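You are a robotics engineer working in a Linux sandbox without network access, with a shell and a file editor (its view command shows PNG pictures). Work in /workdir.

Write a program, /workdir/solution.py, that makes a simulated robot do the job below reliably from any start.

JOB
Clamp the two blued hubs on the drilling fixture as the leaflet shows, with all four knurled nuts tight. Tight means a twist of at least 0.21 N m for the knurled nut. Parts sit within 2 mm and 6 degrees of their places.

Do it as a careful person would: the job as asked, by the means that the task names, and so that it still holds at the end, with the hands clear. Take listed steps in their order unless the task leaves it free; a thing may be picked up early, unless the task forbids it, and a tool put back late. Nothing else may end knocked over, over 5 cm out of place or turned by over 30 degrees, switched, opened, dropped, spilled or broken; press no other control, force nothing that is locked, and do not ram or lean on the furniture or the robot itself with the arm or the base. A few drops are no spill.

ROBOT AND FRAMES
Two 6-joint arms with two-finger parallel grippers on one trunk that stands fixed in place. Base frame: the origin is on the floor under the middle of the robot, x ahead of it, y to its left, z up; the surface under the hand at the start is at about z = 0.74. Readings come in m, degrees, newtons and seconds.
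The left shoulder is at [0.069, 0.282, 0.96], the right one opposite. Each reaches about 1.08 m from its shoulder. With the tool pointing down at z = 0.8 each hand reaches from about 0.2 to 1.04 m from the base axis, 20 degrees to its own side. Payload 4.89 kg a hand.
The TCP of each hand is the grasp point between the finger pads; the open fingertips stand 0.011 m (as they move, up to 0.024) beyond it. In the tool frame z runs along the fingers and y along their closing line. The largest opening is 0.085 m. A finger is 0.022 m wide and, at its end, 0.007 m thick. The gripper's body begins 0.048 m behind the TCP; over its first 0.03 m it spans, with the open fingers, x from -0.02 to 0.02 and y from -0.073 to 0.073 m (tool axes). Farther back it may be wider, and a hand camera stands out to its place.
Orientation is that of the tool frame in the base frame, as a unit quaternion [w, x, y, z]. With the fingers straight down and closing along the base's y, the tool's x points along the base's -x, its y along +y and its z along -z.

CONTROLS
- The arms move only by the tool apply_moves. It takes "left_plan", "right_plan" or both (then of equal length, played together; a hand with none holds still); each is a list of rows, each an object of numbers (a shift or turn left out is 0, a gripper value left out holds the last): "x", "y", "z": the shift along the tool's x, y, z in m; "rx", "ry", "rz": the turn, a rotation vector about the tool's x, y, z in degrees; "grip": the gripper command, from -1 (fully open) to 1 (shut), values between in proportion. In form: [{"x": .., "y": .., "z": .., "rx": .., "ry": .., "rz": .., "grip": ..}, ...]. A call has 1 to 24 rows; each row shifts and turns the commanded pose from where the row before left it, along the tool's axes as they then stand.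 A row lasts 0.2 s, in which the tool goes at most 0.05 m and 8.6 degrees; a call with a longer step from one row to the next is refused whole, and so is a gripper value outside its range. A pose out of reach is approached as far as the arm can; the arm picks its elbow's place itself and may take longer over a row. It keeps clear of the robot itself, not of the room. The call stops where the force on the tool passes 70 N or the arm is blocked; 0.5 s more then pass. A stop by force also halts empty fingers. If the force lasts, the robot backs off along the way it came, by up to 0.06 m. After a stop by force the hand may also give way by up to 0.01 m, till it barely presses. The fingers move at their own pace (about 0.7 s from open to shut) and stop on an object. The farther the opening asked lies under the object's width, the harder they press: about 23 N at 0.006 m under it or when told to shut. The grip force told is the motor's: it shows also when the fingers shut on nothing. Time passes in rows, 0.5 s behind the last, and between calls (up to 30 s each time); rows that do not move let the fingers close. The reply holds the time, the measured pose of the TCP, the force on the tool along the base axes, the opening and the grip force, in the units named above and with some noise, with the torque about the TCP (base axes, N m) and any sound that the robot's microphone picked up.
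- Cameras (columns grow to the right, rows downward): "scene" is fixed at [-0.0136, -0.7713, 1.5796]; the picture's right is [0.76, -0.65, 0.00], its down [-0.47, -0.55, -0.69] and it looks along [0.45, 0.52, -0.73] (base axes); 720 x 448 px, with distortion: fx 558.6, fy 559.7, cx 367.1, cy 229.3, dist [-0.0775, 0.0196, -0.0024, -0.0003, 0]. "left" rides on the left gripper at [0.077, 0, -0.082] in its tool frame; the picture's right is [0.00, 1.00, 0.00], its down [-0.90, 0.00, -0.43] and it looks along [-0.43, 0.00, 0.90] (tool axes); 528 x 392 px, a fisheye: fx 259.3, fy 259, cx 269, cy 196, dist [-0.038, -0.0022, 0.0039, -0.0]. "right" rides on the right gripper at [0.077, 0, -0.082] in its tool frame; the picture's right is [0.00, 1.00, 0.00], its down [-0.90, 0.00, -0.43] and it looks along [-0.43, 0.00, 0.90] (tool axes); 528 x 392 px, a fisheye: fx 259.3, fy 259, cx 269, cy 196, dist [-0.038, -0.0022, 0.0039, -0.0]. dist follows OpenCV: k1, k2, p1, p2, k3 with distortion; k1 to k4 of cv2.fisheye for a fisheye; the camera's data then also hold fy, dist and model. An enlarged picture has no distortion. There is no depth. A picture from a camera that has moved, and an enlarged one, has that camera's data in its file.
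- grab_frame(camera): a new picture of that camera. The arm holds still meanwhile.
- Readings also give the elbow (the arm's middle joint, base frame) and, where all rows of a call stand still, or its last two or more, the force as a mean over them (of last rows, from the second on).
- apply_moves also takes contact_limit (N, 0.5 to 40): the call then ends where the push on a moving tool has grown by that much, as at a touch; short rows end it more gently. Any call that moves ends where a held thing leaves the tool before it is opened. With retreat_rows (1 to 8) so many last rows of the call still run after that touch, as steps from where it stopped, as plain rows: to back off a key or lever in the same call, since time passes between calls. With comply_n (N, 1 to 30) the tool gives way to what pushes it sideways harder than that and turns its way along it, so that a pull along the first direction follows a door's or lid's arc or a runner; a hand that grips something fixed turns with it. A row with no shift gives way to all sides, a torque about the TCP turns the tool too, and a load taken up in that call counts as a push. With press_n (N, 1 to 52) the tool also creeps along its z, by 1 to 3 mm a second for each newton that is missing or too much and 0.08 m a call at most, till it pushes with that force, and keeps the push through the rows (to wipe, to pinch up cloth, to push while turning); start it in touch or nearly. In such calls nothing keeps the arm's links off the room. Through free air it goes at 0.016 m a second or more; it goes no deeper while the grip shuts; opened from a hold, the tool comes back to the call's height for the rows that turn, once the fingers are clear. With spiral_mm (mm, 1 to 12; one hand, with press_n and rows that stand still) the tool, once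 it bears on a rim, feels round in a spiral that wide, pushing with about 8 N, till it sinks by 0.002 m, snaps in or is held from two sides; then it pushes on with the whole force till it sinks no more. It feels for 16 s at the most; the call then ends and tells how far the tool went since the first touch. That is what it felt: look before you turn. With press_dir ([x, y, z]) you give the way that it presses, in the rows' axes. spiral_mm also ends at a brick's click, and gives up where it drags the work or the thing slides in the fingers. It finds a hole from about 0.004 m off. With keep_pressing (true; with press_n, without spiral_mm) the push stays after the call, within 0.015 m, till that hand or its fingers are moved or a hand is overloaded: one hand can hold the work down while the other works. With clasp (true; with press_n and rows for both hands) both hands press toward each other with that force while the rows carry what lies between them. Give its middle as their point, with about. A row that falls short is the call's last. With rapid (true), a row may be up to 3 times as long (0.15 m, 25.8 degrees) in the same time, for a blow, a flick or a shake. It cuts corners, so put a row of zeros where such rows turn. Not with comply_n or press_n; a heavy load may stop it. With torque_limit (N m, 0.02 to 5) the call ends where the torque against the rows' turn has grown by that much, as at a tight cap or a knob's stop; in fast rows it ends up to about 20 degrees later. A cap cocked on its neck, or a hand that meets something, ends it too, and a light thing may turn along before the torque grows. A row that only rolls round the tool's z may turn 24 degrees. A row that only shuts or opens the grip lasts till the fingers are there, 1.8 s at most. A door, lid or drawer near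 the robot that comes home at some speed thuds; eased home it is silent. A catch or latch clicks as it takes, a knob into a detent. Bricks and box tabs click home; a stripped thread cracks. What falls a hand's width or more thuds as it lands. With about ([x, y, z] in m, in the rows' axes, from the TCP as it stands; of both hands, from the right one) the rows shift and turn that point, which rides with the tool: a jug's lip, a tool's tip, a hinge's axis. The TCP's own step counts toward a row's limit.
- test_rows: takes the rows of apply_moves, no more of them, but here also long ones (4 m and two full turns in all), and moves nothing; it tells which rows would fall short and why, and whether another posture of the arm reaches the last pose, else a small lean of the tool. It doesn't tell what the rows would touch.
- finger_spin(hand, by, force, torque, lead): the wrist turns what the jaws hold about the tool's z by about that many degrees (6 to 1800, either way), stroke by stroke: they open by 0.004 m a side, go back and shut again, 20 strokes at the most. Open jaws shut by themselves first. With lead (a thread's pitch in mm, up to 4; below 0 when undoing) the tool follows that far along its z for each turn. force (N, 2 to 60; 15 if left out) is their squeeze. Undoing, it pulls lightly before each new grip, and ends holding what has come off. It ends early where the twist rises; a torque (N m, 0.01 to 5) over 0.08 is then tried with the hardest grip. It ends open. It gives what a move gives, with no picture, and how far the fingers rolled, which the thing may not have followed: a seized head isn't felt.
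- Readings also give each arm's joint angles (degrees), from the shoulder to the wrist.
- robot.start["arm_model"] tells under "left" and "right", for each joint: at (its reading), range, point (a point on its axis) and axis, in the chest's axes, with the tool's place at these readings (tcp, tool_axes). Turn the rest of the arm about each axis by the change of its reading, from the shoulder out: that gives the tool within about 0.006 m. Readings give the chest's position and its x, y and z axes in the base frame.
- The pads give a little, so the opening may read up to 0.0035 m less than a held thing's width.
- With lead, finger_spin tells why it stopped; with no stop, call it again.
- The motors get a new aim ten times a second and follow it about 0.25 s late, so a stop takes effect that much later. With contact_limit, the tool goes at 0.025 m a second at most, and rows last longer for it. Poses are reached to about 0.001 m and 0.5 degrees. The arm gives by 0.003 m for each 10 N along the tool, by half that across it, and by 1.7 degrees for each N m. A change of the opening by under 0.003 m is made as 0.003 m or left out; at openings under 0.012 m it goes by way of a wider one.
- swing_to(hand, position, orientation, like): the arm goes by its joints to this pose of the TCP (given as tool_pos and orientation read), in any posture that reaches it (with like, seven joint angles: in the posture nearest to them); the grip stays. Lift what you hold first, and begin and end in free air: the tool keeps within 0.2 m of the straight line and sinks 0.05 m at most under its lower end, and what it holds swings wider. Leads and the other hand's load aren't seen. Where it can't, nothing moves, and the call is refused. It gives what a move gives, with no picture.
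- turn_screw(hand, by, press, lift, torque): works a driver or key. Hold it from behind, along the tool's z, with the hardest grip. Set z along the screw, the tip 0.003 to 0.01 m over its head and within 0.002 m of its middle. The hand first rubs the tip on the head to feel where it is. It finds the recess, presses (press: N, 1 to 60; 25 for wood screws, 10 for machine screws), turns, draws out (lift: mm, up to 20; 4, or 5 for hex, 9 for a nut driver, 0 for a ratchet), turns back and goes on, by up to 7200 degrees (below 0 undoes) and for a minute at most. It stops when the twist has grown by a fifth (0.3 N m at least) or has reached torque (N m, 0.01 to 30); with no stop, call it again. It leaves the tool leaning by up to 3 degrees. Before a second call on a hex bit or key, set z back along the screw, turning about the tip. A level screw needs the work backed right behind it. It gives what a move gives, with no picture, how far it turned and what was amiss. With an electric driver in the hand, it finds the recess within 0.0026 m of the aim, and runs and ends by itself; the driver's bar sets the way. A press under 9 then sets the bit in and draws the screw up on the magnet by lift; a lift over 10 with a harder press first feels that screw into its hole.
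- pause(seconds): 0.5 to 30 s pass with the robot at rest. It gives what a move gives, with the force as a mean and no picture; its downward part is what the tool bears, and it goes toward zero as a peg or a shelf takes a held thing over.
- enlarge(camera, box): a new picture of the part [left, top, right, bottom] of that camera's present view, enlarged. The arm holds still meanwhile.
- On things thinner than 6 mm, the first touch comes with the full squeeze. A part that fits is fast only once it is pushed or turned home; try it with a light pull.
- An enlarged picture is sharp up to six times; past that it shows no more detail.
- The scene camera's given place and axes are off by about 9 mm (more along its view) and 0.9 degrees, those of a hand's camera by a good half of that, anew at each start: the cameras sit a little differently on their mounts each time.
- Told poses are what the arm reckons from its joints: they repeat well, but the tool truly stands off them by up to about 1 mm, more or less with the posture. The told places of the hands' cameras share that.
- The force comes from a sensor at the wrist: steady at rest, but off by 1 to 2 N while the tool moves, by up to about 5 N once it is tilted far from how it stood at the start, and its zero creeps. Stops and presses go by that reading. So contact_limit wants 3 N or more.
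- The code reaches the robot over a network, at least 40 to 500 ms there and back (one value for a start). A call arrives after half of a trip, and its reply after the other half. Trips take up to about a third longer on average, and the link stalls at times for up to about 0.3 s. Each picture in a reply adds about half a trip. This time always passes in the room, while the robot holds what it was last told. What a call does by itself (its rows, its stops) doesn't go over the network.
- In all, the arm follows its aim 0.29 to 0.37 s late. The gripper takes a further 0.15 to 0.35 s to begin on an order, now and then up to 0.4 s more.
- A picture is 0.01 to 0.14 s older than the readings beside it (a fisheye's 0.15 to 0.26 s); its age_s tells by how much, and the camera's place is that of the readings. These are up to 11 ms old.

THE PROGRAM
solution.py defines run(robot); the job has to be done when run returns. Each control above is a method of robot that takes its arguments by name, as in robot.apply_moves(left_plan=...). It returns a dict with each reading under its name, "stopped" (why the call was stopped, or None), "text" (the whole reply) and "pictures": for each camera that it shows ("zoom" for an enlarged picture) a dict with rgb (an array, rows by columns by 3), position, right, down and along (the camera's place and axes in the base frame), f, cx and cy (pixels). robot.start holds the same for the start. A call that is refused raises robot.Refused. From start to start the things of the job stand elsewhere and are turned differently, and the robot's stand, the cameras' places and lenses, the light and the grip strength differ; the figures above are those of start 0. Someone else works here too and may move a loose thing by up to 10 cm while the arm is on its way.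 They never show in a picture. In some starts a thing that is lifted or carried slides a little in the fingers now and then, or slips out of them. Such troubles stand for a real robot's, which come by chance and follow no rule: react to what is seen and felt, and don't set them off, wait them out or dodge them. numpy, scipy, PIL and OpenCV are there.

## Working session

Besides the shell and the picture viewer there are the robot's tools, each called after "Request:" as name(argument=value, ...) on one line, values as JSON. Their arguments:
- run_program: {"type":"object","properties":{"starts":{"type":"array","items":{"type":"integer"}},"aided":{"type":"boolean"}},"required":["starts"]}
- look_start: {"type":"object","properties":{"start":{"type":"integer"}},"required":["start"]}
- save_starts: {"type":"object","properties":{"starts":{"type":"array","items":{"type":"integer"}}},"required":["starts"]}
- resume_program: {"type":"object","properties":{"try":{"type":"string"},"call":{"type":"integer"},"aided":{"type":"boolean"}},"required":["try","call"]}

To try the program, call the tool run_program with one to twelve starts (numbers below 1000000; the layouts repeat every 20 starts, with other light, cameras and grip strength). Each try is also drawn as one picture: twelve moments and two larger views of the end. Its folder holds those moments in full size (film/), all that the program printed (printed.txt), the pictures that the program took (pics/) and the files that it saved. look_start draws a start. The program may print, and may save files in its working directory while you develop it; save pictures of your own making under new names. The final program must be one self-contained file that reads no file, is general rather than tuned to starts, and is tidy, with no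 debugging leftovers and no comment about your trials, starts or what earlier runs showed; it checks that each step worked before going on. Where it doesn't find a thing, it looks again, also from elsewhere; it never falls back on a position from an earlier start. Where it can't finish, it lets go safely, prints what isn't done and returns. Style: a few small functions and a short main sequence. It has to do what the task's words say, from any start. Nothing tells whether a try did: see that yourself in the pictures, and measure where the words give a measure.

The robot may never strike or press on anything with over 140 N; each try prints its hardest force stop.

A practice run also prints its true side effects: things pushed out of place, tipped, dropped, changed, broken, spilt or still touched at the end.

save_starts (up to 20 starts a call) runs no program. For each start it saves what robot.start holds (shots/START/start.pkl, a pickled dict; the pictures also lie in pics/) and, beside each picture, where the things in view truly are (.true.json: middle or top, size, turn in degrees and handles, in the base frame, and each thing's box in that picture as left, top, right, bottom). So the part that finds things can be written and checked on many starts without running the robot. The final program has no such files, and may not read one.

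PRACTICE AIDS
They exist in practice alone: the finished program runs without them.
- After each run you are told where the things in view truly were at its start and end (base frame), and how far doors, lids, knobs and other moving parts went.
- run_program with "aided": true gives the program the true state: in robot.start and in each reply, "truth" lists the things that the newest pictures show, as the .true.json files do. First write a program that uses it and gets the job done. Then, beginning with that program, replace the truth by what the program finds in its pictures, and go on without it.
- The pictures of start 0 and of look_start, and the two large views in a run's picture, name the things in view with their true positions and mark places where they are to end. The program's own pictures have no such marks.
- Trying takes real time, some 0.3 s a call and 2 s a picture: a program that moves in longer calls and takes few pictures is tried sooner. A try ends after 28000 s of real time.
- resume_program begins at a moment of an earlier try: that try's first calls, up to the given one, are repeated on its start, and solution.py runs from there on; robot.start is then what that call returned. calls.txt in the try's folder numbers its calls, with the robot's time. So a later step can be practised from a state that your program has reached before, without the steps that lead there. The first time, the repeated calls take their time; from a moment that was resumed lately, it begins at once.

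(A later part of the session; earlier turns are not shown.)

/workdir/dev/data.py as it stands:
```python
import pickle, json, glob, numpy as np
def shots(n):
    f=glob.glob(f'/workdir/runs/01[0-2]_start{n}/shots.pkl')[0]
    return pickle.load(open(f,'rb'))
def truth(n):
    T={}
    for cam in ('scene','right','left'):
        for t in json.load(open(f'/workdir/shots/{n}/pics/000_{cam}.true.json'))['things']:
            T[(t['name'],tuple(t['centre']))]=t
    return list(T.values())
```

```bash
cd /workdir; ls; wc -l src/*.py dev/*; cat dev/build.sh; cat dev/tail.py; cat dev/lib.py
```

```text
dev
pics
runs
shots
solution.py
src
start0
   74 src/10_base.py
  151 src/20_arm.py
  200 src/25_shapes.py
  191 src/30_view.py
  118 src/40_bench.py
   88 src/50_plan.py
  302 src/60_job.py
   64 dev/base.py
    2 dev/build.sh
   96 dev/cal.pkl
   10 dev/data.py
   28 dev/lib.py
   10 dev/mont.py
   27 dev/tail.py
   29 dev/vis.py
 1390 total
#!/bin/bash
cd /workdir; (for f in src/*.py; do cat $f; printf '\n\n'; done; cat dev/tail.py; [ -n "$1" ] && cat $1) > solution.py; python3 -c "exec(open('solution.py').read())"


import pickle, sys, time, traceback
SHOTS, LOG = [], []
_clock = [0.0]
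def log(*a):
    def f(v):
        if isinstance(v, np.ndarray) and v.ndim: return '[' + ' '.join(f'{x:.3f}' if abs(v).max() < 1.2 and a[0] == 'plan' else f'{x:.1f}' for x in v.ravel()) + ']'
        if isinstance(v, (float, np.floating, np.ndarray)): return f'{float(v):.2f}'
        return str(v).replace('\n', ' | ')
    LOG.append(f'{_clock[0]:.0f} #{len(SHOTS)} ' + ' '.join(map(f, a)))
_look = Arm.look
def _logged_look(arm, point, radius):
    v = _look(arm, point, radius); _clock[0] = arm.reading['time_s']
    SHOTS.append((v, sys._getframe(1).f_code.co_name, arm.name, np.array(point), arm.mount.copy()))
    return v
Arm.look = _logged_look
_run = run
def run(robot):
    t0 = time.time()
    try:
        _run(robot)
    except Exception:
        log(traceback.format_exc()[-600:]); print(traceback.format_exc()[-120:])
    log('real', time.time() - t0, 'cpu', time.process_time())
    pickle.dump([dict(rgb=v.rgb.astype(np.uint8), f=v.focal, cx=v.centre[0], cy=v.centre[1], position=v.told[:3, 3], right=v.told[:3, 0], down=v.told[:3, 1], along=v.told[:3, 2], tool=v.tool, opening=v.opening, mount=inv(v.told) @ v.pose, tag=tag, hand=hand, point=p, note=getattr(v, 'note', None)) for v, tag, hand, p, m in SHOTS], open('shots.pkl', 'wb'))
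    open('log.txt', 'w').write('\n'.join(LOG) + '\n')
import glob, sys, time
sys.path.insert(0,'/workdir/dev')
from data import *
from PIL import Image
exec(''.join(open(f).read() for f in sorted(glob.glob('/workdir/src/*.py'))))
np.set_printoptions(precision=3,suppress=True,linewidth=200)
def mk(s,mount=np.eye(4)): return View(s,s['tool'],s.get("opening",0.085),mount,s.get("bias",np.eye(4)))
def montage(ims,ncol,out='/tmp/m.png',size=None):
    ims=[Image.fromarray(np.clip(np.nan_to_num(i),0,255).astype(np.uint8)) for i in ims]
    if size: ims=[i.resize((size,size),Image.LANCZOS) for i in ims]
    w=max(i.width for i in ims); h=max(i.height for i in ims)
    M=Image.new('RGB',(w*ncol,h*((len(ims)+ncol-1)//ncol)))
    for k,i in enumerate(ims): M.paste(i,((k%ncol)*w,(k//ncol)*h))
    M.save(out)
def draw(v,edges,pose,img=None,col=(255,0,0)):
    img=v.rgb.copy() if img is None else img
    for p in v.project(edges,pose)[1]: cv2.circle(img,(int(round(p[0])),int(round(p[1]))),1,col,-1)
    return img
def ortho(v,c,z,half,res):
    t=np.arange(-half,half,res); X,Y=np.meshgrid(c[0]-t,c[1]-t,indexing='ij')
    p=v.pixels(np.dstack([X,Y,np.full_like(X,z)])).astype(np.float32)
    return cv2.remap(v.rgb,p[...,0],p[...,1],cv2.INTER_LINEAR)
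CAL=pickle.load(open('/workdir/dev/cal.pkl','rb'))
def views(n): return [(s,mk(s,CAL[n,s['hand']][1])) for s in shots(n)]
def load(run):
    out=[]
    for s in pickle.load(open(glob.glob(f'/workdir/runs/{run}*/shots.pkl')[0],'rb')): out.append((s,mk(s,s['mount'])))
    return out
```

```bash
cd /workdir; cat src/10_base.py src/20_arm.py src/25_shapes.py
```

```text
"""Clamp the two hubs on the drilling fixture, in the order of the leaflet.

Lengths are in metres, angles in degrees and poses are 4x4 matrices in the base frame.
A part's own frame lies in the middle of its underside, with z up; a strap's x points to its nose.
"""
from dataclasses import dataclass, field
from functools import cached_property, lru_cache
from itertools import product

import cv2
import numpy as np
from numpy.linalg import inv, norm
from scipy.ndimage import map_coordinates
from scipy.optimize import least_squares
from scipy.spatial.transform import Rotation

MM = 0.001
BENCH = 0.740
PLATE_HALF = np.array([110, 135]) * MM
PLATE_TOP = BENCH + 25 * MM


class Trouble(Exception):
    """A step did not work out."""


# ---------------------------------------------------------------- geometry

def frame(x=0.0, y=0.0, z=0.0, yaw=0.0, tilt=0.0):
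    """A pose that is tilted about y and then turned about the vertical."""
    pose = np.eye(4)
    pose[:3, :3] = Rotation.from_euler("ZY", [yaw, tilt], degrees=True).as_matrix()
    pose[:3, 3] = x, y, z
    return pose


def nudge(step):
    """The pose for a shift and a rotation vector (radians), given as six numbers."""
    pose = frame(*step[:3])
    pose[:3, :3] = Rotation.from_rotvec(step[3:6]).as_matrix()
    return pose


def raised(pose, height):
    return frame(z=height) @ pose


def carry(pose, points):
    return np.asarray(points) @ pose[:3, :3].T + pose[:3, 3]


def heading(pose):
    return np.degrees(np.arctan2(-pose[0, 1], pose[1, 1]))


def wrap(angle):
    return (angle + 180) % 360 - 180


def unit(vectors):
    return vectors / np.maximum(norm(vectors, axis=-1, keepdims=True), 1e-12)


def gap(pose, other):
    """Level distance between two poses."""
    return norm(pose[:2, 3] - other[:2, 3])


FINGERS_DOWN = frame(tilt=180)
def fingertip(opening):
    """How far the fingertips stand beyond the TCP; they swing out as the jaws close."""
    return np.sqrt(0.0575 ** 2 - (opening / 2 - 0.0055) ** 2) - 0.033




# ---------------------------------------------------------------- arms

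def jaws(width):
    """The row that sets the jaws to this opening."""
    return {"grip": float(np.clip(1 - 2 * width / 0.085, -1, 1))}


class Arm:
    """One arm with its gripper and its hand camera."""

    TRAVEL_HEIGHT = BENCH + 0.17

    def __init__(self, robot, name):
        self.robot, self.name, self.reading = robot, name, robot.start
        self.side = 1 if name == "left" else -1
        self.base = np.add(robot.start["arm_model"][name]["point"][0], robot.start["chest position"])
        self.mount = np.eye(4)    # true camera pose within the told one
        self.bias = np.eye(4)     # brings this arm's told poses in line with the other's
        self.aim = self.pose
        self.lens = robot.start["pictures"][name]
        self.camera = inv(self.pose) @ camera_pose(self.lens)
        self.fence = None         # pose of the leaflet; the hand crosses only in front of it

    def read(self, key):
        return np.array(self.reading[f"{self.name}_{key}"])

    @property
    def pose(self):
        pose = frame(*self.read("tool_pos"))
        pose[:3, :3] = Rotation.from_quat(np.roll(self.read("orientation"), -1)).as_matrix()
        return self.bias @ pose

    def posture(self, pose):
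        """Distance from shoulder to wrist, and the wrist's roll, with the tool at this pose."""
        wrist = pose[:3, 3] - 0.242 * pose[:3, 2] - self.base
        swing = np.arctan2(wrist[1], wrist[0]) + self.side * np.arcsin(0.134 / max(norm(wrist[:2]), 0.135))
        across = np.array([-np.sin(swing), np.cos(swing), 0])
        ahead = unit(np.cross(pose[:3, 2], across))
        stretch = norm(wrist - 0.1 * ahead + self.side * 0.134 * across)
        return stretch, np.degrees(np.arctan2(ahead @ pose[:3, 1], -ahead @ pose[:3, 0]))

    def between(self, start, end, step=0.04, turn=8.0):
        """Poses from start to end, turning the way that the wrist allows and skirting the arm's base."""
        spin = wrap(heading(end) - heading(start))
        rolled = self.posture(start)[1] - self.posture(end)[1]
        spin += 360 * np.round((rolled - spin) / 360)
        lean = Rotation.from_matrix((inv(frame(yaw=spin) @ start) @ end)[:3, :3]).as_rotvec()
        shift = end[:3, 3] - start[:3, 3]
        count = int(max(norm(shift) / step, (abs(spin) + np.degrees(norm(lean))) / turn)) + 1
        radii = [min(norm(pose[:2, 3] - self.base[:2]), 0.4) for pose in (start, end)]
        poses = []
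        for share in np.arange(1, count + 1) / count:
            pose = frame(yaw=spin * share) @ start @ nudge(np.r_[0, 0, 0, lean * share])
            pose[:3, 3] = start[:3, 3] + shift * share
            out = pose[:2, 3] - self.base[:2]
            pose[:2, 3] += unit(out) * max(0.0, np.interp(share, (0, 1), radii) - norm(out))
            poses.append(pose)
        return poses

    def aloft(self, pose, height):
        """The poses that lead from this one up to the given height and out in front of the leaflet."""
        poses = [pose, raised(pose, max(0.0, height - pose[2, 3]))]
        if self.fence is not None and poses[1][2, 3] < BENCH + 0.3:
            behind = carry(inv(self.fence), pose[:3, 3])[0]
            if behind > 0:
                poses.append(frame(*-behind * self.fence[:3, 0]) @ poses[1])
        return poses

    def route(self, start, target, height=TRAVEL_HEIGHT, **pace):
        """Poses that lead up, across and down to the target."""
        height = max(height, min(start[2, 3], target[2, 3]))
        corners = self.aloft(start, height) + self.aloft(target, height)[::-1]
        return [pose for a, b in zip(corners, corners[1:]) if not np.allclose(a, b, atol=1e-5)
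                for pose in self.between(a, b, **pace)]

    def rows(self, poses):
        steps = [inv(a) @ b for a, b in zip([self.aim] + poses, poses)]
        numbers = [np.r_[s[:3, 3], Rotation.from_matrix(s[:3, :3]).as_rotvec(degrees=True)] for s in steps]
        return [dict(zip(("x", "y", "z", "rx", "ry", "rz"), map(float, row))) for row in numbers]

    def can_reach(self, *targets):
        poses = [pose for start, target in zip((self.aim,) + targets, targets)
                 for pose in self.route(start, target, step=0.3, turn=60)]
        return "fall short" not in self.robot.test_rows(**{f"{self.name}_plan": self.rows(poses[:24])})["text"]

    def note(self, reading, aim=None):
        """Keep a reply, and draw the remembered aim toward the measured pose."""
        self.reading = reading
        pose = self.pose
        off = inv(pose) @ (pose if aim is None else aim)
        turn = Rotation.from_matrix(off[:3, :3]).as_rotvec()
        on_track = norm(off[:3, 3]) < 1.2 * MM and norm(turn) < np.radians(0.7)
        self.aim = pose @ nudge(np.r_[off[:3, 3], turn] * (0.6 if on_track else 0.0))
        return reading["stopped"]

    def follow(self, poses, **options):
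        """Run through the poses; returns why the arm stopped early, or None."""
        while poses:
            batch, poses = poses[:24], poses[24:]
            reading = self.robot.apply_moves(**{f"{self.name}_plan": self.rows(batch)}, **options)
            if self.note(reading, None if reading["stopped"] else batch[-1]):
                return reading["stopped"]
            if norm(self.aim[:3, 3] - batch[-1][:3, 3]) > 8 * MM and "press_n" not in options:
                return "out of reach"
        return None

    def move(self, target, step=0.04, **options):
        return self.follow(self.between(self.aim, target, step) + [target], **options)

    def travel(self, target, height=TRAVEL_HEIGHT):
        stopped = self.follow(self.route(self.aim, target, height) + [target])
        if stopped or norm(self.pose[:3, 3] - target[:3, 3]) > 5 * MM:
            raise Trouble(f"the {self.name} arm did not get to its place ({stopped or 'out of reach'})")

    def rise(self):
        return self.move(self.aloft(self.aim, self.TRAVEL_HEIGHT)[1])

    @property
    def opening(self):
        return float(self.read("grip_width"))

    def set_opening(self, width):
        self.note(self.robot.apply_moves(**{f"{self.name}_plan": [jaws(width)]}), self.aim)

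    def park(self):
        rest = frame(0.36, 0.66 * self.side, BENCH + 0.38, 45 * self.side) @ FINGERS_DOWN
        if gap(self.aim, rest) > 0.02:
            self.travel(rest, BENCH + 0.33)

    def overhead(self, spot, height, yaw, lean=0.0):
        """A reachable tool pose that has the camera as nearly as may be at this height over the spot."""
        pose = frame(yaw=yaw, tilt=lean) @ FINGERS_DOWN
        pose[:3, 3] = np.r_[spot[:2], BENCH + height] - carry(pose, self.camera[:3, 3])
        while not 0.25 < self.posture(pose)[0] < 0.795:
            outward = unit(pose[:2, 3] - self.base[:2])
            pose[:2, 3] += outward * (0.01 if self.posture(pose)[0] < 0.5 else -0.01)
        return pose

    def look(self, point, radius):
        """An enlarged picture of the ball round this point."""
        local = carry(inv(self.pose @ self.camera @ self.mount), point)
        angle = np.arctan2(norm(local[:2]), local[2])
        middle = np.array([self.lens["cx"], self.lens["cy"]]) + self.lens["f"] * angle * unit(local[:2])
        size = np.array(self.lens["rgb"].shape[1::-1])
        half = np.clip(self.lens["f"] * np.arctan(radius / norm(local)), size[0] / 12, size[1] / 2)
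        middle = np.clip(middle, half, size - half)
        box = [int(edge) for edge in np.r_[middle - half, middle + half]]
        picture = self.robot.enlarge(camera=self.name, box=box)["pictures"]["zoom"]
        return View(picture, self.pose, self.opening, self.mount, self.bias)
# ---------------------------------------------------------------- shapes (sizes in millimetres)

def circle(radius, height, x=0, y=0, count=24):
    angles = (np.arange(count) + 0.5) * 2 * np.pi / count
    return np.c_[x + radius * np.cos(angles), y + radius * np.sin(angles), np.full(count, height)] * MM


def grid(xs, ys, height):
    return np.array(list(product(xs, ys, [height]))) * MM


def rim(radius, height, out=0, x=0, y=0, count=24):
    """A round edge, as rows of point, direction and the side it is seen from (up, plus out times outward)."""
    radial = circle(1000, 0, count=count)
    return np.stack([circle(radius, height, x, y, count), np.cross([0, 0, 1], radial), out * radial + [0, 0, 1]], 1)


def line(start, end, facing=(0, 0, 1), count=12):
    start, end = np.array(start) * MM, np.array(end) * MM
    return np.array([[start + (end - start) * share, unit(end - start), facing]
                     for share in (np.arange(count) + 0.5) / count])


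def rectangle(x, y, height, count):
    corners = [(x, y, height), (-x, y, height), (-x, -y, height), (x, -y, height)]
    return np.vstack([line(a, b, count=count) for a, b in zip(corners, corners[1:] + corners[:1])])


def outline(x, y, height):
    return rectangle(x, y, height, 6)[:, 0]


def sheet(rises, ys):
    """Points on the sloping leaflet, counted from the middle of its lower edge."""
    return carry(frame(tilt=-60), grid(rises, ys, 0))


def disc(radius, height, x=0, y=0):
    """A solid column as middle, half sides, corner radius and height."""
    return np.array([x, y, 0, 0, radius, height]) * MM


def slab(half_x, half_y, height, x=0, y=0):
    return np.array([x, y, half_x, half_y, 0, height]) * MM


@dataclass(eq=False)
class Look:
    """How a thing appears in one resting pose."""
    rest: np.ndarray       # its pose on a level surface, before it is turned
    marks: list            # (colour, points, least share); the very first point is never green
    edges: list
    yaws: range = range(1)

    def __post_init__(self):
        self.edges = np.vstack(self.edges)


@dataclass(eq=False)
class Grip:
    """A way to hold a part: where the fingertips reach to, and how the tool stands."""
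    width: float
    height: float
    lean: float = 0
    along: float = 0
    spin: float = 0
    corner: float = 7      # a leaning pad meets the part this far from its middle
    cost: float = 0

    def __post_init__(self):
        self.width *= MM
        offset = frame(x=self.corner * MM * np.sign(self.lean), z=-fingertip(self.width))
        self.tool = frame(self.along * MM, 0, self.height * MM, self.spin, self.lean) @ FINGERS_DOWN @ offset
        self.cost += abs(self.lean) / 3


def leaning(width, height, leans=(0, 15, -15), **more):
    return [Grip(width, height + abs(lean) / 15, lean, **more) for lean in leans]


@dataclass(eq=False)
class Kind:
    name: str
    solids: list
    looks: list
    grips: list = ()
    entry: float = 0       # how far it goes down from first touch to its seat


UPRIGHT = np.eye(4)
POCKETS = (-65, 65)
PEGS = (-75, -25, 25, 75)

PLATE = Kind(
    "fixture",
    [slab(110, 135, 25)] + [disc(7, 33, x, y) for x, y in product((-98, 98), (-123, 123))]
    + [disc(4, 90, x, y) for x, y in product((-58, 58), POCKETS)],
    [Look(UPRIGHT,
          [("metal", grid((-30, 30), (0, -110, 110), 25), 0.5), ("metal", outline(100, 125, 25), 0.6),
           ("green", outline(130, 155, 25), 0.3), ("not green", outline(105, 130, 25), 0.6),
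           ("not metal", outline(116, 141, 25), 0.3)],
          [rectangle(109.9, 134.9, 25, 30)]
          + [rim(*edge, 0, y, 32) for edge in ((30.25, 25, 0), (29.25, 24, -1), (29.25, 13, -20)) for y in POCKETS]
          + [rim(*edge, x, y, 12) for edge in ((6.25, 25, 0), (5.25, 24, -1)) for x, y in product((-87, 87), POCKETS)],
          range(-30, 31, 3))])

BLOCK = Kind(
    "washer block", [slab(45, 100, 18)] + [disc(6, 26, -23, y) for y in PEGS],
    [Look(UPRIGHT,
          [("metal", grid((0,), (0, -90, 90, -50, 50), 18), 0.7), ("metal", outline(39, 94, 18), 0.7),
           ("green", outline(55, 110, 18), 0.4), ("not metal", grid((22.5,), PEGS, 18), 0.3)],
          [rectangle(45, 100, 18, 20)] + [rim(4.5, 18, 0, 22.5, y, 8) for y in PEGS], range(-90, 90, 3))])

LEAFLET = Kind(
    "leaflet", [slab(75 - x / 2, 212, 1.73 * x + 35, 75 + x / 2) for x in range(0, 150, 20)],
    [Look(UPRIGHT,
          [("metal", sheet((6,), (0, -100, 100, -200, 200)), 0.7), ("green", grid((-12,), range(-200, 201, 40), 0), 0.6),
           ("metal", sheet((20, 50, 80), (-204, 204)), 0.6), ("not metal", sheet((10, 25, 40), (-220, 220)), 0.6)],
          [line((0, -210, 0), (0, 210, 0), count=30)] + [line((0, y, 0), (50, y, 86.6)) for y in (-210, 210)],
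          range(-30, 31, 2))])

RING = Kind(
    "nest ring", [disc(29, 32)],
    [Look(UPRIGHT,
          [("brass", circle(26, 32), 0.45), ("not brass", circle(20, 32), 0.5), ("not brass", circle(32, 32), 0.5)],
          [rim(23.15, 30.75, -1), rim(24.4, 32), rim(27.75, 32), rim(28.95, 30.75, 1)])],
    leaning(58, 16), entry=12)

HUB = Kind(
    "hub", [disc(33, 37), disc(16, 72)],
    [Look(UPRIGHT,
          [("not green", circle(13, 72), 0.7), ("blue", circle(28, 37), 0.5), ("not blue", circle(13, 72), 0.5),
           ("not blue", circle(34, 37), 0.6)],
          [rim(9.95, 71, -1), rim(10.9, 72), rim(15, 72), rim(16, 71, 1), rim(18, 37.3, 20), rim(30.45, 37, 3, count=48)])],
    leaning(32, 44), entry=26)

POST = Kind(
    "heel post", [disc(9, 42), disc(3.5, 50)],
    [Look(UPRIGHT,
          [("not green", circle(6, 42, count=12), 0.8), ("not green", circle(1.5, 44, count=4), 0.6),
           ("metal", circle(6.5, 42, count=12), 0.4), ("not metal", circle(12, 42), 0.4), ("green", circle(17, 42), 0.3)],
          [rim(2.3, 50, count=12), rim(8.35, 42.1, 1), rim(8.9, 41.4), rim(9, 36, 20), rim(9, 30.5, 20)]),
     Look(frame(z=9 * MM, tilt=90),
          [("red", grid((-8,), (0, -4, 4), 33.3), 0.5), ("metal", grid((-8.5,), (-2, 2), 26), 0.3),
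           ("not green", np.array([[-9, 0, 14], [-9, 0, 20], [-9, 0, 40], [-5, 0, 3], [-5, 0, 8], [-3, 0, 47]]) * MM, 0.7),
           ("not metal", np.vstack([grid((0,), (-13, 13), z) for z in (5, 16, 26, 36, 46)]), 0.6)],
          [rim(9, z, 20) for z in (11.3, 30.5, 36, 41.7)] + [rim(4.8, 0.3, 20, count=12)]
          + [line((0, y * r, low), (0, y * r, high), (-1, 0, 0), count)
             for y in (-1, 1) for r, low, high, count in ((5, 1, 9, 3), (9, 12, 41, 10), (3.5, 44, 49, 2))],
          range(0, 360, 6))],
    leaning(18, 21) + leaning(18, 29, cost=1) + leaning(18, 21, (-30, -45), corner=-3)
    + [Grip(18, 27, -90, along=6, corner=0)], entry=11)

STRAP = Kind(
    "strap", [slab(38, 12.5, 12, -1)],
    [Look(UPRIGHT,
          [("not green", grid((10, -34, 32), (0,), 9), 0.8), ("dark", outline(35, 10, 10) - [MM, 0, 0], 0.6),
           ("not dark", outline(43, 17, 7), 0.5)],
          [line((-38, y, 11.9), (17, y, 11.9)) for y in (-12.25, 12.25)]
          + [line((-38, y, 0), (36, y, 0), (0, y, -2)) for y in (-12.5, 12.5)]
          + [line((x, -12, 0), (x, 12, 0), (x, 0, -6), 8) for x in (-39, 37)]
          + [line((x, -12, z), (x, 12, z), count=8) for x, z in ((-38.8, 11.9), (17.1, 12), (36.9, 4))]
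          + [rim(*edge, count=16) for edge in ((5.35, 12), (4.4, 11, -1), (4.85, 12, 0, -29), (3.8, 11, -1, -29))],
          range(0, 360, 6))],
    [grip for along, spin in product((-4, 8, -16, -27), (0, 180))
     for grip in leaning(25, 2.5, along=along, spin=spin, cost=abs(along + 4) / 6)]
    + [Grip(76, 1.5, along=-1, spin=spin, cost=8) for spin in (90, -90)], entry=34)

WASHER = Kind(
    "washer", [disc(11.5, 5)],
    [Look(UPRIGHT,
          [("not green", circle(8, 5, count=12), 0.8), ("metal", circle(8, 5), 0.5), ("green", circle(15, 3), 0.4),
           ("not metal", circle(1.5, 3, count=4), 0.5)],
          [rim(4.95, 5), rim(10.9, 5), rim(11.45, 4.4, 1)])],
    leaning(23, 0.9), entry=22)

NUT = Kind(
    "knurled nut", [disc(15, 17)],
    [Look(UPRIGHT,
          [("not green", circle(9, 17, count=12), 0.8), ("dark", circle(12.5, 17), 0.55), ("not dark", circle(20, 12), 0.6)],
          [rim(4.3, 16.1, -1, count=16), rim(5.15, 17, count=16), rim(13.85, 17), rim(14.9, 15.8), rim(14.9, 7.5, 20)])],
    leaning(30, 5), entry=10)

LOOSE = (HUB, RING, STRAP, NUT, POST, WASHER)


@lru_cache
def hand_points(opening):
    """Points on the outside of the gripper and its camera, in the tool frame."""
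    half, tip = opening / 2 / MM, fingertip(opening) / MM
    points = []
    for rise, thick in ((0, 7.5), (6, 14), (14, 14.5), (22, 15), (30, 20), (42, 31)):
        across = half + np.linspace(0, thick, 3)
        points.append(grid(np.linspace(-11, 11, 5), np.r_[across, -across], tip - rise))
    points += [grid((-20, -10, 0, 10, 20), np.linspace(-1, 1, 15) * (63 + half / 4), z) for z in (-46, -85)]
    points += [grid((-18, 0, 18), np.array([-60, -50, 50, 60]) * (1 + half / 200), -30)]
    points += [grid((-58, -45), (-20, 0, 20), z) for z in (-80, -118)]
    points += [grid((60, 80, 100), (-22, 0, 22), z) for z in (-76, -112)]
    points += [circle(radius, z, count=12) for radius, z in ((40, -100), (45, -150), (60, -190), (65, -245))]
    return np.vstack(points)
```

```bash
cd /workdir; cat src/30_view.py src/40_bench.py src/50_plan.py
```

```text
# ---------------------------------------------------------------- pictures

def camera_pose(picture):
    pose = frame(*picture["position"])
    axes = np.array([picture["right"], picture["down"], picture["along"]]).T
    pose[:3, :3] = Rotation.from_matrix(axes).as_matrix()
    return pose


def ramp(values, zero, one):
    return np.clip((values - zero) / (one - zero), 0, 1)


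def blur(image, sigma):
    return cv2.GaussianBlur(image, (0, 0), sigma)


class View:
    """An enlarged picture from a hand camera, with the camera's calibrated pose."""

    def __init__(self, picture, tool, opening, mount, bias):
        self.rgb = picture["rgb"].astype(np.float32)
        self.size = np.array(self.rgb.shape[1::-1])
        self.focal, self.centre = picture["f"], np.array([picture["cx"], picture["cy"]])
        self.tool, self.opening = tool, opening
        self.told = bias @ camera_pose(picture)
        self.pose = self.told @ mount

    def pixels(self, points):
        local = (points - self.pose[:3, 3]) @ self.pose[:3, :3]
        return self.focal * local[..., :2] / np.maximum(local[..., 2:], 1e-3) + self.centre

    def rays(self, pixels):
        flat = (pixels - self.centre) / self.focal
        return np.concatenate([flat, np.ones_like(flat[..., :1])], -1) @ self.pose[:3, :3].T

    def ground(self, pixels, height):
        """Where the rays through these pixels meet a level plane."""
        rays = self.rays(pixels)
        return self.pose[:3, 3] + rays * (height - self.pose[2, 3]) / np.minimum(rays[..., 2:], -0.05)

    def shows(self, points):
        """Whether the points lie in the picture and not behind the gripper."""
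        pixels = self.pixels(points)
        shown = ((pixels > 2) & (pixels < self.size - 3)).all(-1)
        eye = carry(inv(self.tool), self.pose[:3, 3])
        rays = carry(inv(self.tool), points) - eye
        for x in (12 * MM, 0.0, -12 * MM):
            share = (x - eye[0]) / np.minimum(rays[..., 0], -1e-6)
            y, z = eye[1] + share * rays[..., 1], eye[2] + share * rays[..., 2]
            finger = (abs(y) > self.opening / 2 - 1.5 * MM) & (z < fingertip(self.opening) + 2.5 * MM)
            shown &= ~((share < 1) & (finger | (z < -35 * MM)))
        return shown

    def steep(self, point):
        """Whether the camera looks down on the point steeply enough to trust what it misses."""
        return unit(self.pose[:3, 3] - point)[2] > 0.82

    def sample(self, image, points):
        column, row = np.moveaxis(np.clip(self.pixels(points) + 0.5, 0, self.size - 1).astype(int), -1, 0)
        return image[row, column]

    @cached_property
    def tones(self):
        """How much each pixel is of each colour, with the bench's green mat as the white balance."""
        logs = np.log(blur(self.rgb, 1.0) + 3)
        mat = (logs[..., 1] > logs[..., 0] + 0.12) & (logs[..., 1] > logs[..., 2] + 0.09) & (logs[..., 1] > 4)
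        reference = np.median(logs[mat], 0) if mat.mean() > 0.03 else np.log([84, 108, 84])
        red, light, blue = np.moveaxis(logs - reference - [0.26, 0, 0.26], -1, 0)
        warm, rosy = red - blue, red - light
        plain = ramp(abs(warm), 0.4, 0.25)
        green = ramp(light - (red + blue) / 2, 0.09, 0.18) * plain
        tones = {"green": green,
                 "metal": (1 - green) * plain * ramp(light, -0.45, -0.2),
                 "dark": (1 - green) * plain * ramp(light, 0.2, -0.05),
                 "brass": ramp(warm, 0.35, 0.6) * ramp(rosy, -0.05, 0.05) * ramp(light, -0.5, -0.25),
                 "blue": ramp(warm, -0.15, -0.35),
                 "red": ramp(rosy, 0.03, 0.3) * ramp(light - blue, 0.45, 0.25)}
        tones.update({f"not {name}": 1 - tone for name, tone in tones.items()})
        grid = np.dstack(np.meshgrid(*map(np.arange, self.size)))
        shown = self.shows(self.pose[:3, 3] + self.rays(grid))
        return {name: np.where(shown, tone, np.nan).astype(np.float32) for name, tone in tones.items()}

    @cached_property
    def slopes(self):
        """The gradients of brightness, greenness and warmth, as complex numbers."""
        channels = self.rgb @ np.array([[1, 1, 1], [-1.2, 2.4, -1.2], [1, 0, -1]], np.float32).T
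        rows, columns = np.gradient(blur(channels, max(0.9, self.focal / 900)), axis=(0, 1))
        return columns + 1j * rows

    @cached_property
    def grain(self):
        """Each pixel's edge direction with its angle doubled; near length one on a clear edge."""
        sigma = max(0.8, self.focal / 900)
        doubled = (self.slopes ** 2).sum(-1)
        energy = blur((abs(self.slopes) ** 2).sum(-1), sigma)
        return (blur(doubled.real, sigma) + 1j * blur(doubled.imag, sigma)) / (energy + 5 * np.median(energy))

    def project(self, edges, pose):
        """The edge points that can be seen with their shape at this pose: index, pixel and normal."""
        points, along, facing = carry(pose, edges[:, 0]), edges[:, 1] @ pose[:3, :3].T, edges[:, 2] @ pose[:3, :3].T
        seen = np.flatnonzero(self.shows(points) & (((self.pose[:3, 3] - points) * facing).sum(-1) > 0))
        pixels = self.pixels(points[seen])
        return seen, pixels, unit(self.pixels(points[seen] + along[seen] * MM) - pixels) @ [[0, 1], [-1, 0]]

    def agreement(self, edges, pose):
        """How well the picture's edges run along those of the shape: about 0 by chance, 1 at best."""
        seen, pixels, normals = self.project(edges, pose)
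        if len(seen) < 0.15 * len(edges):
            return 0.0
        column, row = np.round(pixels).astype(int).T
        return float(np.mean((self.grain[row, column] * (normals @ [1, -1j]) ** 2).real))

    def snap(self, pixels, normals, reach):
        """For each pixel, the clearest edge point within reach along its normal."""
        offsets = np.linspace(-reach, reach, int(4 * reach) + 3)
        columns, rows = np.moveaxis(pixels[:, None] + normals[:, None] * offsets[:, None], -1, 0)
        slopes = [map_coordinates(self.slopes[..., c], [rows, columns], order=1, mode="nearest") for c in range(3)]
        strength = norm((np.array(slopes) * (normals @ [1, -1j])[:, None]).real, axis=0)
        peaks = (strength[:, 1:-1] >= strength[:, :-2]) & (strength[:, 1:-1] >= strength[:, 2:])
        rated = peaks * strength[:, 1:-1] * np.exp(-(offsets[1:-1] / reach) ** 2)
        best = rated.argmax(1) + 1
        before, peak, after = (strength[np.arange(len(best)), best + k] for k in (-1, 0, 1))
        fine = np.clip(0.5 * (after - before) / np.maximum(2 * peak - before - after, 1e-6), -1, 1)
        found = offsets[best] + fine * (offsets[1] - offsets[0])
        return pixels + normals * found[:, None], ramp(rated.max(1), 0, 3 * np.median(abs(self.slopes[::8, ::8])) + 1)


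def fit(views, edges, where, slack, reaches):
    """Fit a shape's edges to the pictures.

    where(numbers, view) gives the shape's pose; the numbers start at zero and are expected to stay
    within slack. The search for edges narrows through reaches (millimetres). Returns the numbers.
    """
    numbers = np.zeros(len(slack))
    for reach in reaches:
        matches = []
        for view in views:
            pose = where(numbers * slack, view)
            seen, pixels, normals = view.project(edges, pose)
            span = max(1.5, reach * MM * view.focal / norm(pose[:3, 3] - view.pose[:3, 3]))
            found, weight = view.snap(pixels, normals, span)
            matches.append((view, edges[seen, 0], found, normals * weight[:, None] * 4 / span))

        def misses(guess):
            apart = [((view.pixels(carry(where(guess * slack, view), points)) - found) * normals).sum(-1)
                     for view, points, found, normals in matches]
            return np.concatenate(apart + [guess])

        numbers = least_squares(misses, numbers, loss="soft_l1", max_nfev=15).x
    return numbers * slack


def tone_score(view, marks, spots, turned):
    """Rate places for a thing by its colours; returns the places that pass, and their scores."""
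    scores = np.ones(len(spots))
    for tone, points, least in marks:
        values = view.sample(view.tones[tone], spots[:, None] + carry(turned, points))
        share = np.nansum(values, 1) / np.maximum(np.isfinite(values).sum(1), 0.75 * len(points))
        spots, scores = spots[share > least], (scores * share)[share > least]
    return spots, scores


def scan(view, look, level=BENCH, most=8):
    """The places where a thing's colours fit best, as (score, pose)."""
    step = 2 + len(look.yaws) // 20
    pixels = step * np.argwhere(view.tones["not green"][::step, ::step] > 0.5)[:, ::-1]
    rest = raised(look.rest, level)
    anchor = look.marks[0][1][0]
    seeds = view.ground(pixels, carry(rest, anchor)[2])
    table = []
    for yaw in look.yaws:
        turned = frame(yaw=yaw) @ rest
        spots, scores = tone_score(view, look.marks, seeds - carry(turned, anchor), turned)
        table.append(np.c_[scores, spots[:, :2], np.full(len(spots), yaw)])
    table, found = np.vstack(table), []
    while len(table) and len(found) < most:
        score, x, y, yaw = table[table[:, 0].argmax()]
        found.append((score, frame(x, y, yaw=yaw) @ rest))
        table = table[norm(table[:, 1:3] - (x, y), axis=1) > 15 * MM]
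    return found


def refine(view, look, pose, edges, reaches=(4, 2, 1, 0.5)):
    """Slide and turn a resting thing's pose onto its edges in the picture."""
    def where(numbers, _=None):
        moved = frame(yaw=numbers[2]) @ pose
        moved[:3, 3] = pose[:3, 3] + [*numbers[:2], 0]
        return moved

    return where(fit([view], edges, where, [5 * MM, 5 * MM, 8 if len(look.yaws) > 1 else 1e-6], reaches))
# ---------------------------------------------------------------- what is on the bench

@dataclass(eq=False)
class Part:
    kind: Kind
    pose: np.ndarray
    look: Look = None
    quality: float = 0.0
    failures: int = 0

    def __post_init__(self):
        self.look = self.look or self.kind.looks[0]

    @property
    def middle(self):
        return carry(self.pose, [0, 0, max(solid[5] for solid in self.kind.solids) / 2])

    def distance(self, points):
        """How far each point is from the part; about zero or less inside it."""
        solids = np.array(self.kind.solids)
        local = carry(inv(self.pose), points)[..., None, :]
        beside = norm(np.maximum(abs(local[..., :2] - solids[:, :2]) - solids[:, 2:4], 0), axis=-1) - solids[:, 4]
        return np.maximum(beside, np.maximum(local[..., 2] - solids[:, 5], -local[..., 2])).min(-1)


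def distance(parts, points):
    return np.min([part.distance(points) for part in parts] + [np.ones(points.shape[:-1])], 0)


def in_sight(view, points, parts):
    """Whether nothing of these parts stands between the points and the camera."""
    rays = unit(view.pose[:3, 3] - points)
    along = np.array([2, 6, 10, 15, 20, 26, 33, 41, 50, 60, 72, 85, 100])[:, None, None] * MM
    return (distance(parts, points + along * rays) > 0.3 * MM).all(0)


def locate(view, kind, look, pose, others):
    """Fit a part near this pose; its quality tells how well the picture's edges bear it out."""
    found = []
    for turn in (0, 180) if kind is STRAP else (0,):
        start = frame(*pose[:3, 3], turn) @ frame(*-pose[:3, 3]) @ pose
        edges = look.edges[in_sight(view, carry(start, look.edges[:, 0]), others)]
        if len(edges) < 0.4 * len(look.edges):
            return Part(kind, pose, look)
        fitted = refine(view, look, start, edges)
        found.append(Part(kind, fitted, look, view.agreement(edges, fitted)))
    return max(found, key=lambda part: part.quality)


class Bench:
    """The parts as they were last seen."""

    def __init__(self):
        self.furniture, self.seated, self.loose = {}, [], []
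        self.overviews = []

    def others(self, part=None):
        return [other for other in [*self.furniture.values(), *self.seated, *self.loose] if other is not part]

    def at_hand(self, kind):
        return [part for part in self.loose if part.kind is kind and part.failures < 4]

    def find_furniture(self, kind, views):
        """Note the best sighting of a fixed thing; returns whether it is known now."""
        for view in views:
            for _, pose in scan(view, kind.looks[0], most=2):
                edges = kind.looks[0].edges
                pose = refine(view, kind.looks[0], pose, edges, (12, 6, 3, 1.5))
                quality = view.agreement(edges, pose) * np.sqrt(len(view.project(edges, pose)[0]) / len(edges))
                if quality > (self.furniture[kind].quality if kind in self.furniture else 0.62):
                    self.furniture[kind] = Part(kind, pose, quality=quality)
        return kind in self.furniture

    def sightings(self, view):
        """The loose parts in a picture; larger ones go first and explain away what they cover."""
        fixed, found = [*self.furniture.values(), *self.seated], []
        for kind in LOOSE:
            for look in kind.looks:
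                for score, pose in scan(view, look):
                    top = carry(pose, look.marks[0][1]).mean(0, keepdims=True)
                    foot = np.r_[top[0, :2], BENCH + 4 * MM]
                    if score > 0.4 and in_sight(view, top, fixed + found)[0] and distance(found, foot) > 4 * MM:
                        part = locate(view, kind, look, pose, fixed + found)
                        if part.quality > max(0.52, 1.25 - score):
                            found.append(part)
        return found

    def update(self, view):
        """Take in a picture: note what it shows, and forget what it should have shown."""
        seen = self.sightings(view)
        for old in list(self.loose):
            same = [new for new in seen if new.kind is old.kind and norm(new.middle - old.middle) < 12 * MM]
            points = carry(old.pose, old.look.edges[:, 0])
            if same:
                old.pose, old.look, old.quality = same[0].pose, same[0].look, same[0].quality
                seen.remove(same[0])
            elif view.shows(points).all() and in_sight(view, points, self.others(old) + seen).all():
                again = locate(view, old.kind, old.look, old.pose, self.others(old))
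                if again.quality > 0.45:
                    old.pose = again.pose
                elif view.steep(old.middle):
                    self.loose.remove(old)
        self.loose += seen

    def clearance(self, points, part=None):
        """The least distance of the points from everything but this part."""
        near = [other for other in self.others(part)
                if other.kind not in LOOSE or norm(other.middle - points[0]) < 0.3]
        return distance(near, points).min()

    def free_spots(self):
        """Empty places on the green mat, those near the fixture first."""
        plate = self.furniture[PLATE].pose
        spots = carry(plate, grid(range(-200, 161, 20), range(-440, 441, 20), 0))
        spots = spots[distance(self.others(), spots + [0, 0, 2 * MM]) > 0.06]
        mat = [np.nan_to_num(view.sample(view.tones["green"], spots[:, None] + circle(35, 0))).mean(1)
               for view in self.overviews]
        return sorted(spots[np.max(mat, 0) > 0.9], key=lambda spot: norm(spot - plate[:3, 3]))
# ---------------------------------------------------------------- choosing a grasp

PLAY = 10 * MM      # how much wider than a part the jaws stand round it


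@dataclass(eq=False)
class Plan:
    """One arm takes one part in one grip and puts it down."""
    cost: float
    arm: Arm
    part: Part
    grip: Grip
    start: np.ndarray    # the part's pose where it lies, turned as the grip needs it
    goal: np.ndarray     # the same where it is put
    place: Part          # what stands there afterwards


def stances(part):
    """The poses that look the same as the part's: an upright round part may be turned any way."""
    if len(part.look.yaws) > 1:
        return [part.pose]
    return [frame(*part.pose[:3, 3], yaw) @ frame(*-part.pose[:3, 3]) @ part.pose for yaw in range(0, 360, 15)]


def strain(arm, tool):
    """How awkward a tool pose is for the arm; infinite where it is out of reach."""
    stretch, roll = arm.posture(tool)
    lifted = arm.posture(raised(tool, max(0.0, arm.TRAVEL_HEIGHT - tool[2, 3])))[0]
    if max(stretch, lifted) > 0.805 or stretch < 0.15 or abs(roll) > 170:
        return np.inf
    return 12 * ramp(lifted, 0.76, 0.805) + 12 * ramp(stretch, 0.33, 0.15) + (roll / 120) ** 2


def crowding(bench, part, grip, tool):
    """How tight the room round the hand is; infinite where it would touch something."""
    points = carry(tool, np.vstack([hand_points(grip.width), hand_points(min(grip.width + PLAY, 0.085))]))
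    room = bench.clearance(points, part)
    return np.inf if room < 1.5 * MM or points[:, 2].min() < BENCH + 0.8 * MM else 10 * ramp(room, 9 * MM, 0) ** 2


def holds(arms, bench, part, grip, margin=0.0):
    """For each arm that can hold the part so: the cost, and the part's stance."""
    best = {}
    for stance in stances(part):
        tool = stance @ grip.tool
        strains = {arm: strain(arm, tool) for arm in arms if tool[2, 2] < -0.45}
        hopeful = [arm for arm in strains if strains[arm] < best.get(arm, [np.inf])[0]]
        crowd = crowding(bench, part, grip, raised(tool, margin)) if hopeful else np.inf
        best.update({arm: (strains[arm] + crowd, stance) for arm in hopeful
                     if strains[arm] + crowd < best.get(arm, [np.inf])[0]})
    return best


def choose(arms, bench, parts, places):
    """The cheapest plan that takes one of the parts to one of the places, or None."""
    plans, tested = [], set()
    grips = sorted(parts[0].kind.grips, key=lambda grip: grip.cost)
    for grip, next_cost in zip(grips, [grip.cost for grip in grips[1:]] + [np.inf]):
        picks = [(part, arm, *hold) for part in parts for arm, hold in holds(arms, bench, part, grip).items()]
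        for place in places if picks else ():
            goals = holds(arms, bench, place, grip, 2 * MM)
            for part, arm, cost, start in picks:
                if arm in goals:
                    cost += grip.cost + goals[arm][0] + 8 * part.failures + 2 * gap(arm.aim, part.pose)
                    plans.append(Plan(cost + 5 * abs(part.pose[1, 3] - arm.base[1]), arm, part, grip, start,
                                      goals[arm][1], place))
        for plan in sorted(plans, key=lambda plan: plan.cost)[:60]:
            if plan.cost < next_cost + 3 and plan not in tested:
                tested.add(plan)
                if plan.arm.can_reach(plan.start @ plan.grip.tool, plan.goal @ plan.grip.tool):
                    return plan
    return None


def choose_detour(arms, bench, parts, places):
    """A plan that lays a part on a free spot from where it can be taken to one of the places, or None."""
    spots = []
    for spot in bench.free_spots():
        if len(spots) < 8 and all(norm(spot - other) > 0.09 for other in spots):
            spots.append(spot)
    kind = parts[0].kind
    for look, spot in product(kind.looks, spots):
        for yaw in look.yaws[::10]:
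            stop = Part(kind, frame(*spot, yaw) @ look.rest, look)
            plan = choose(arms, bench, parts, [stop])
            if plan and choose(arms, bench, [stop], places):
                return plan
    return None
```

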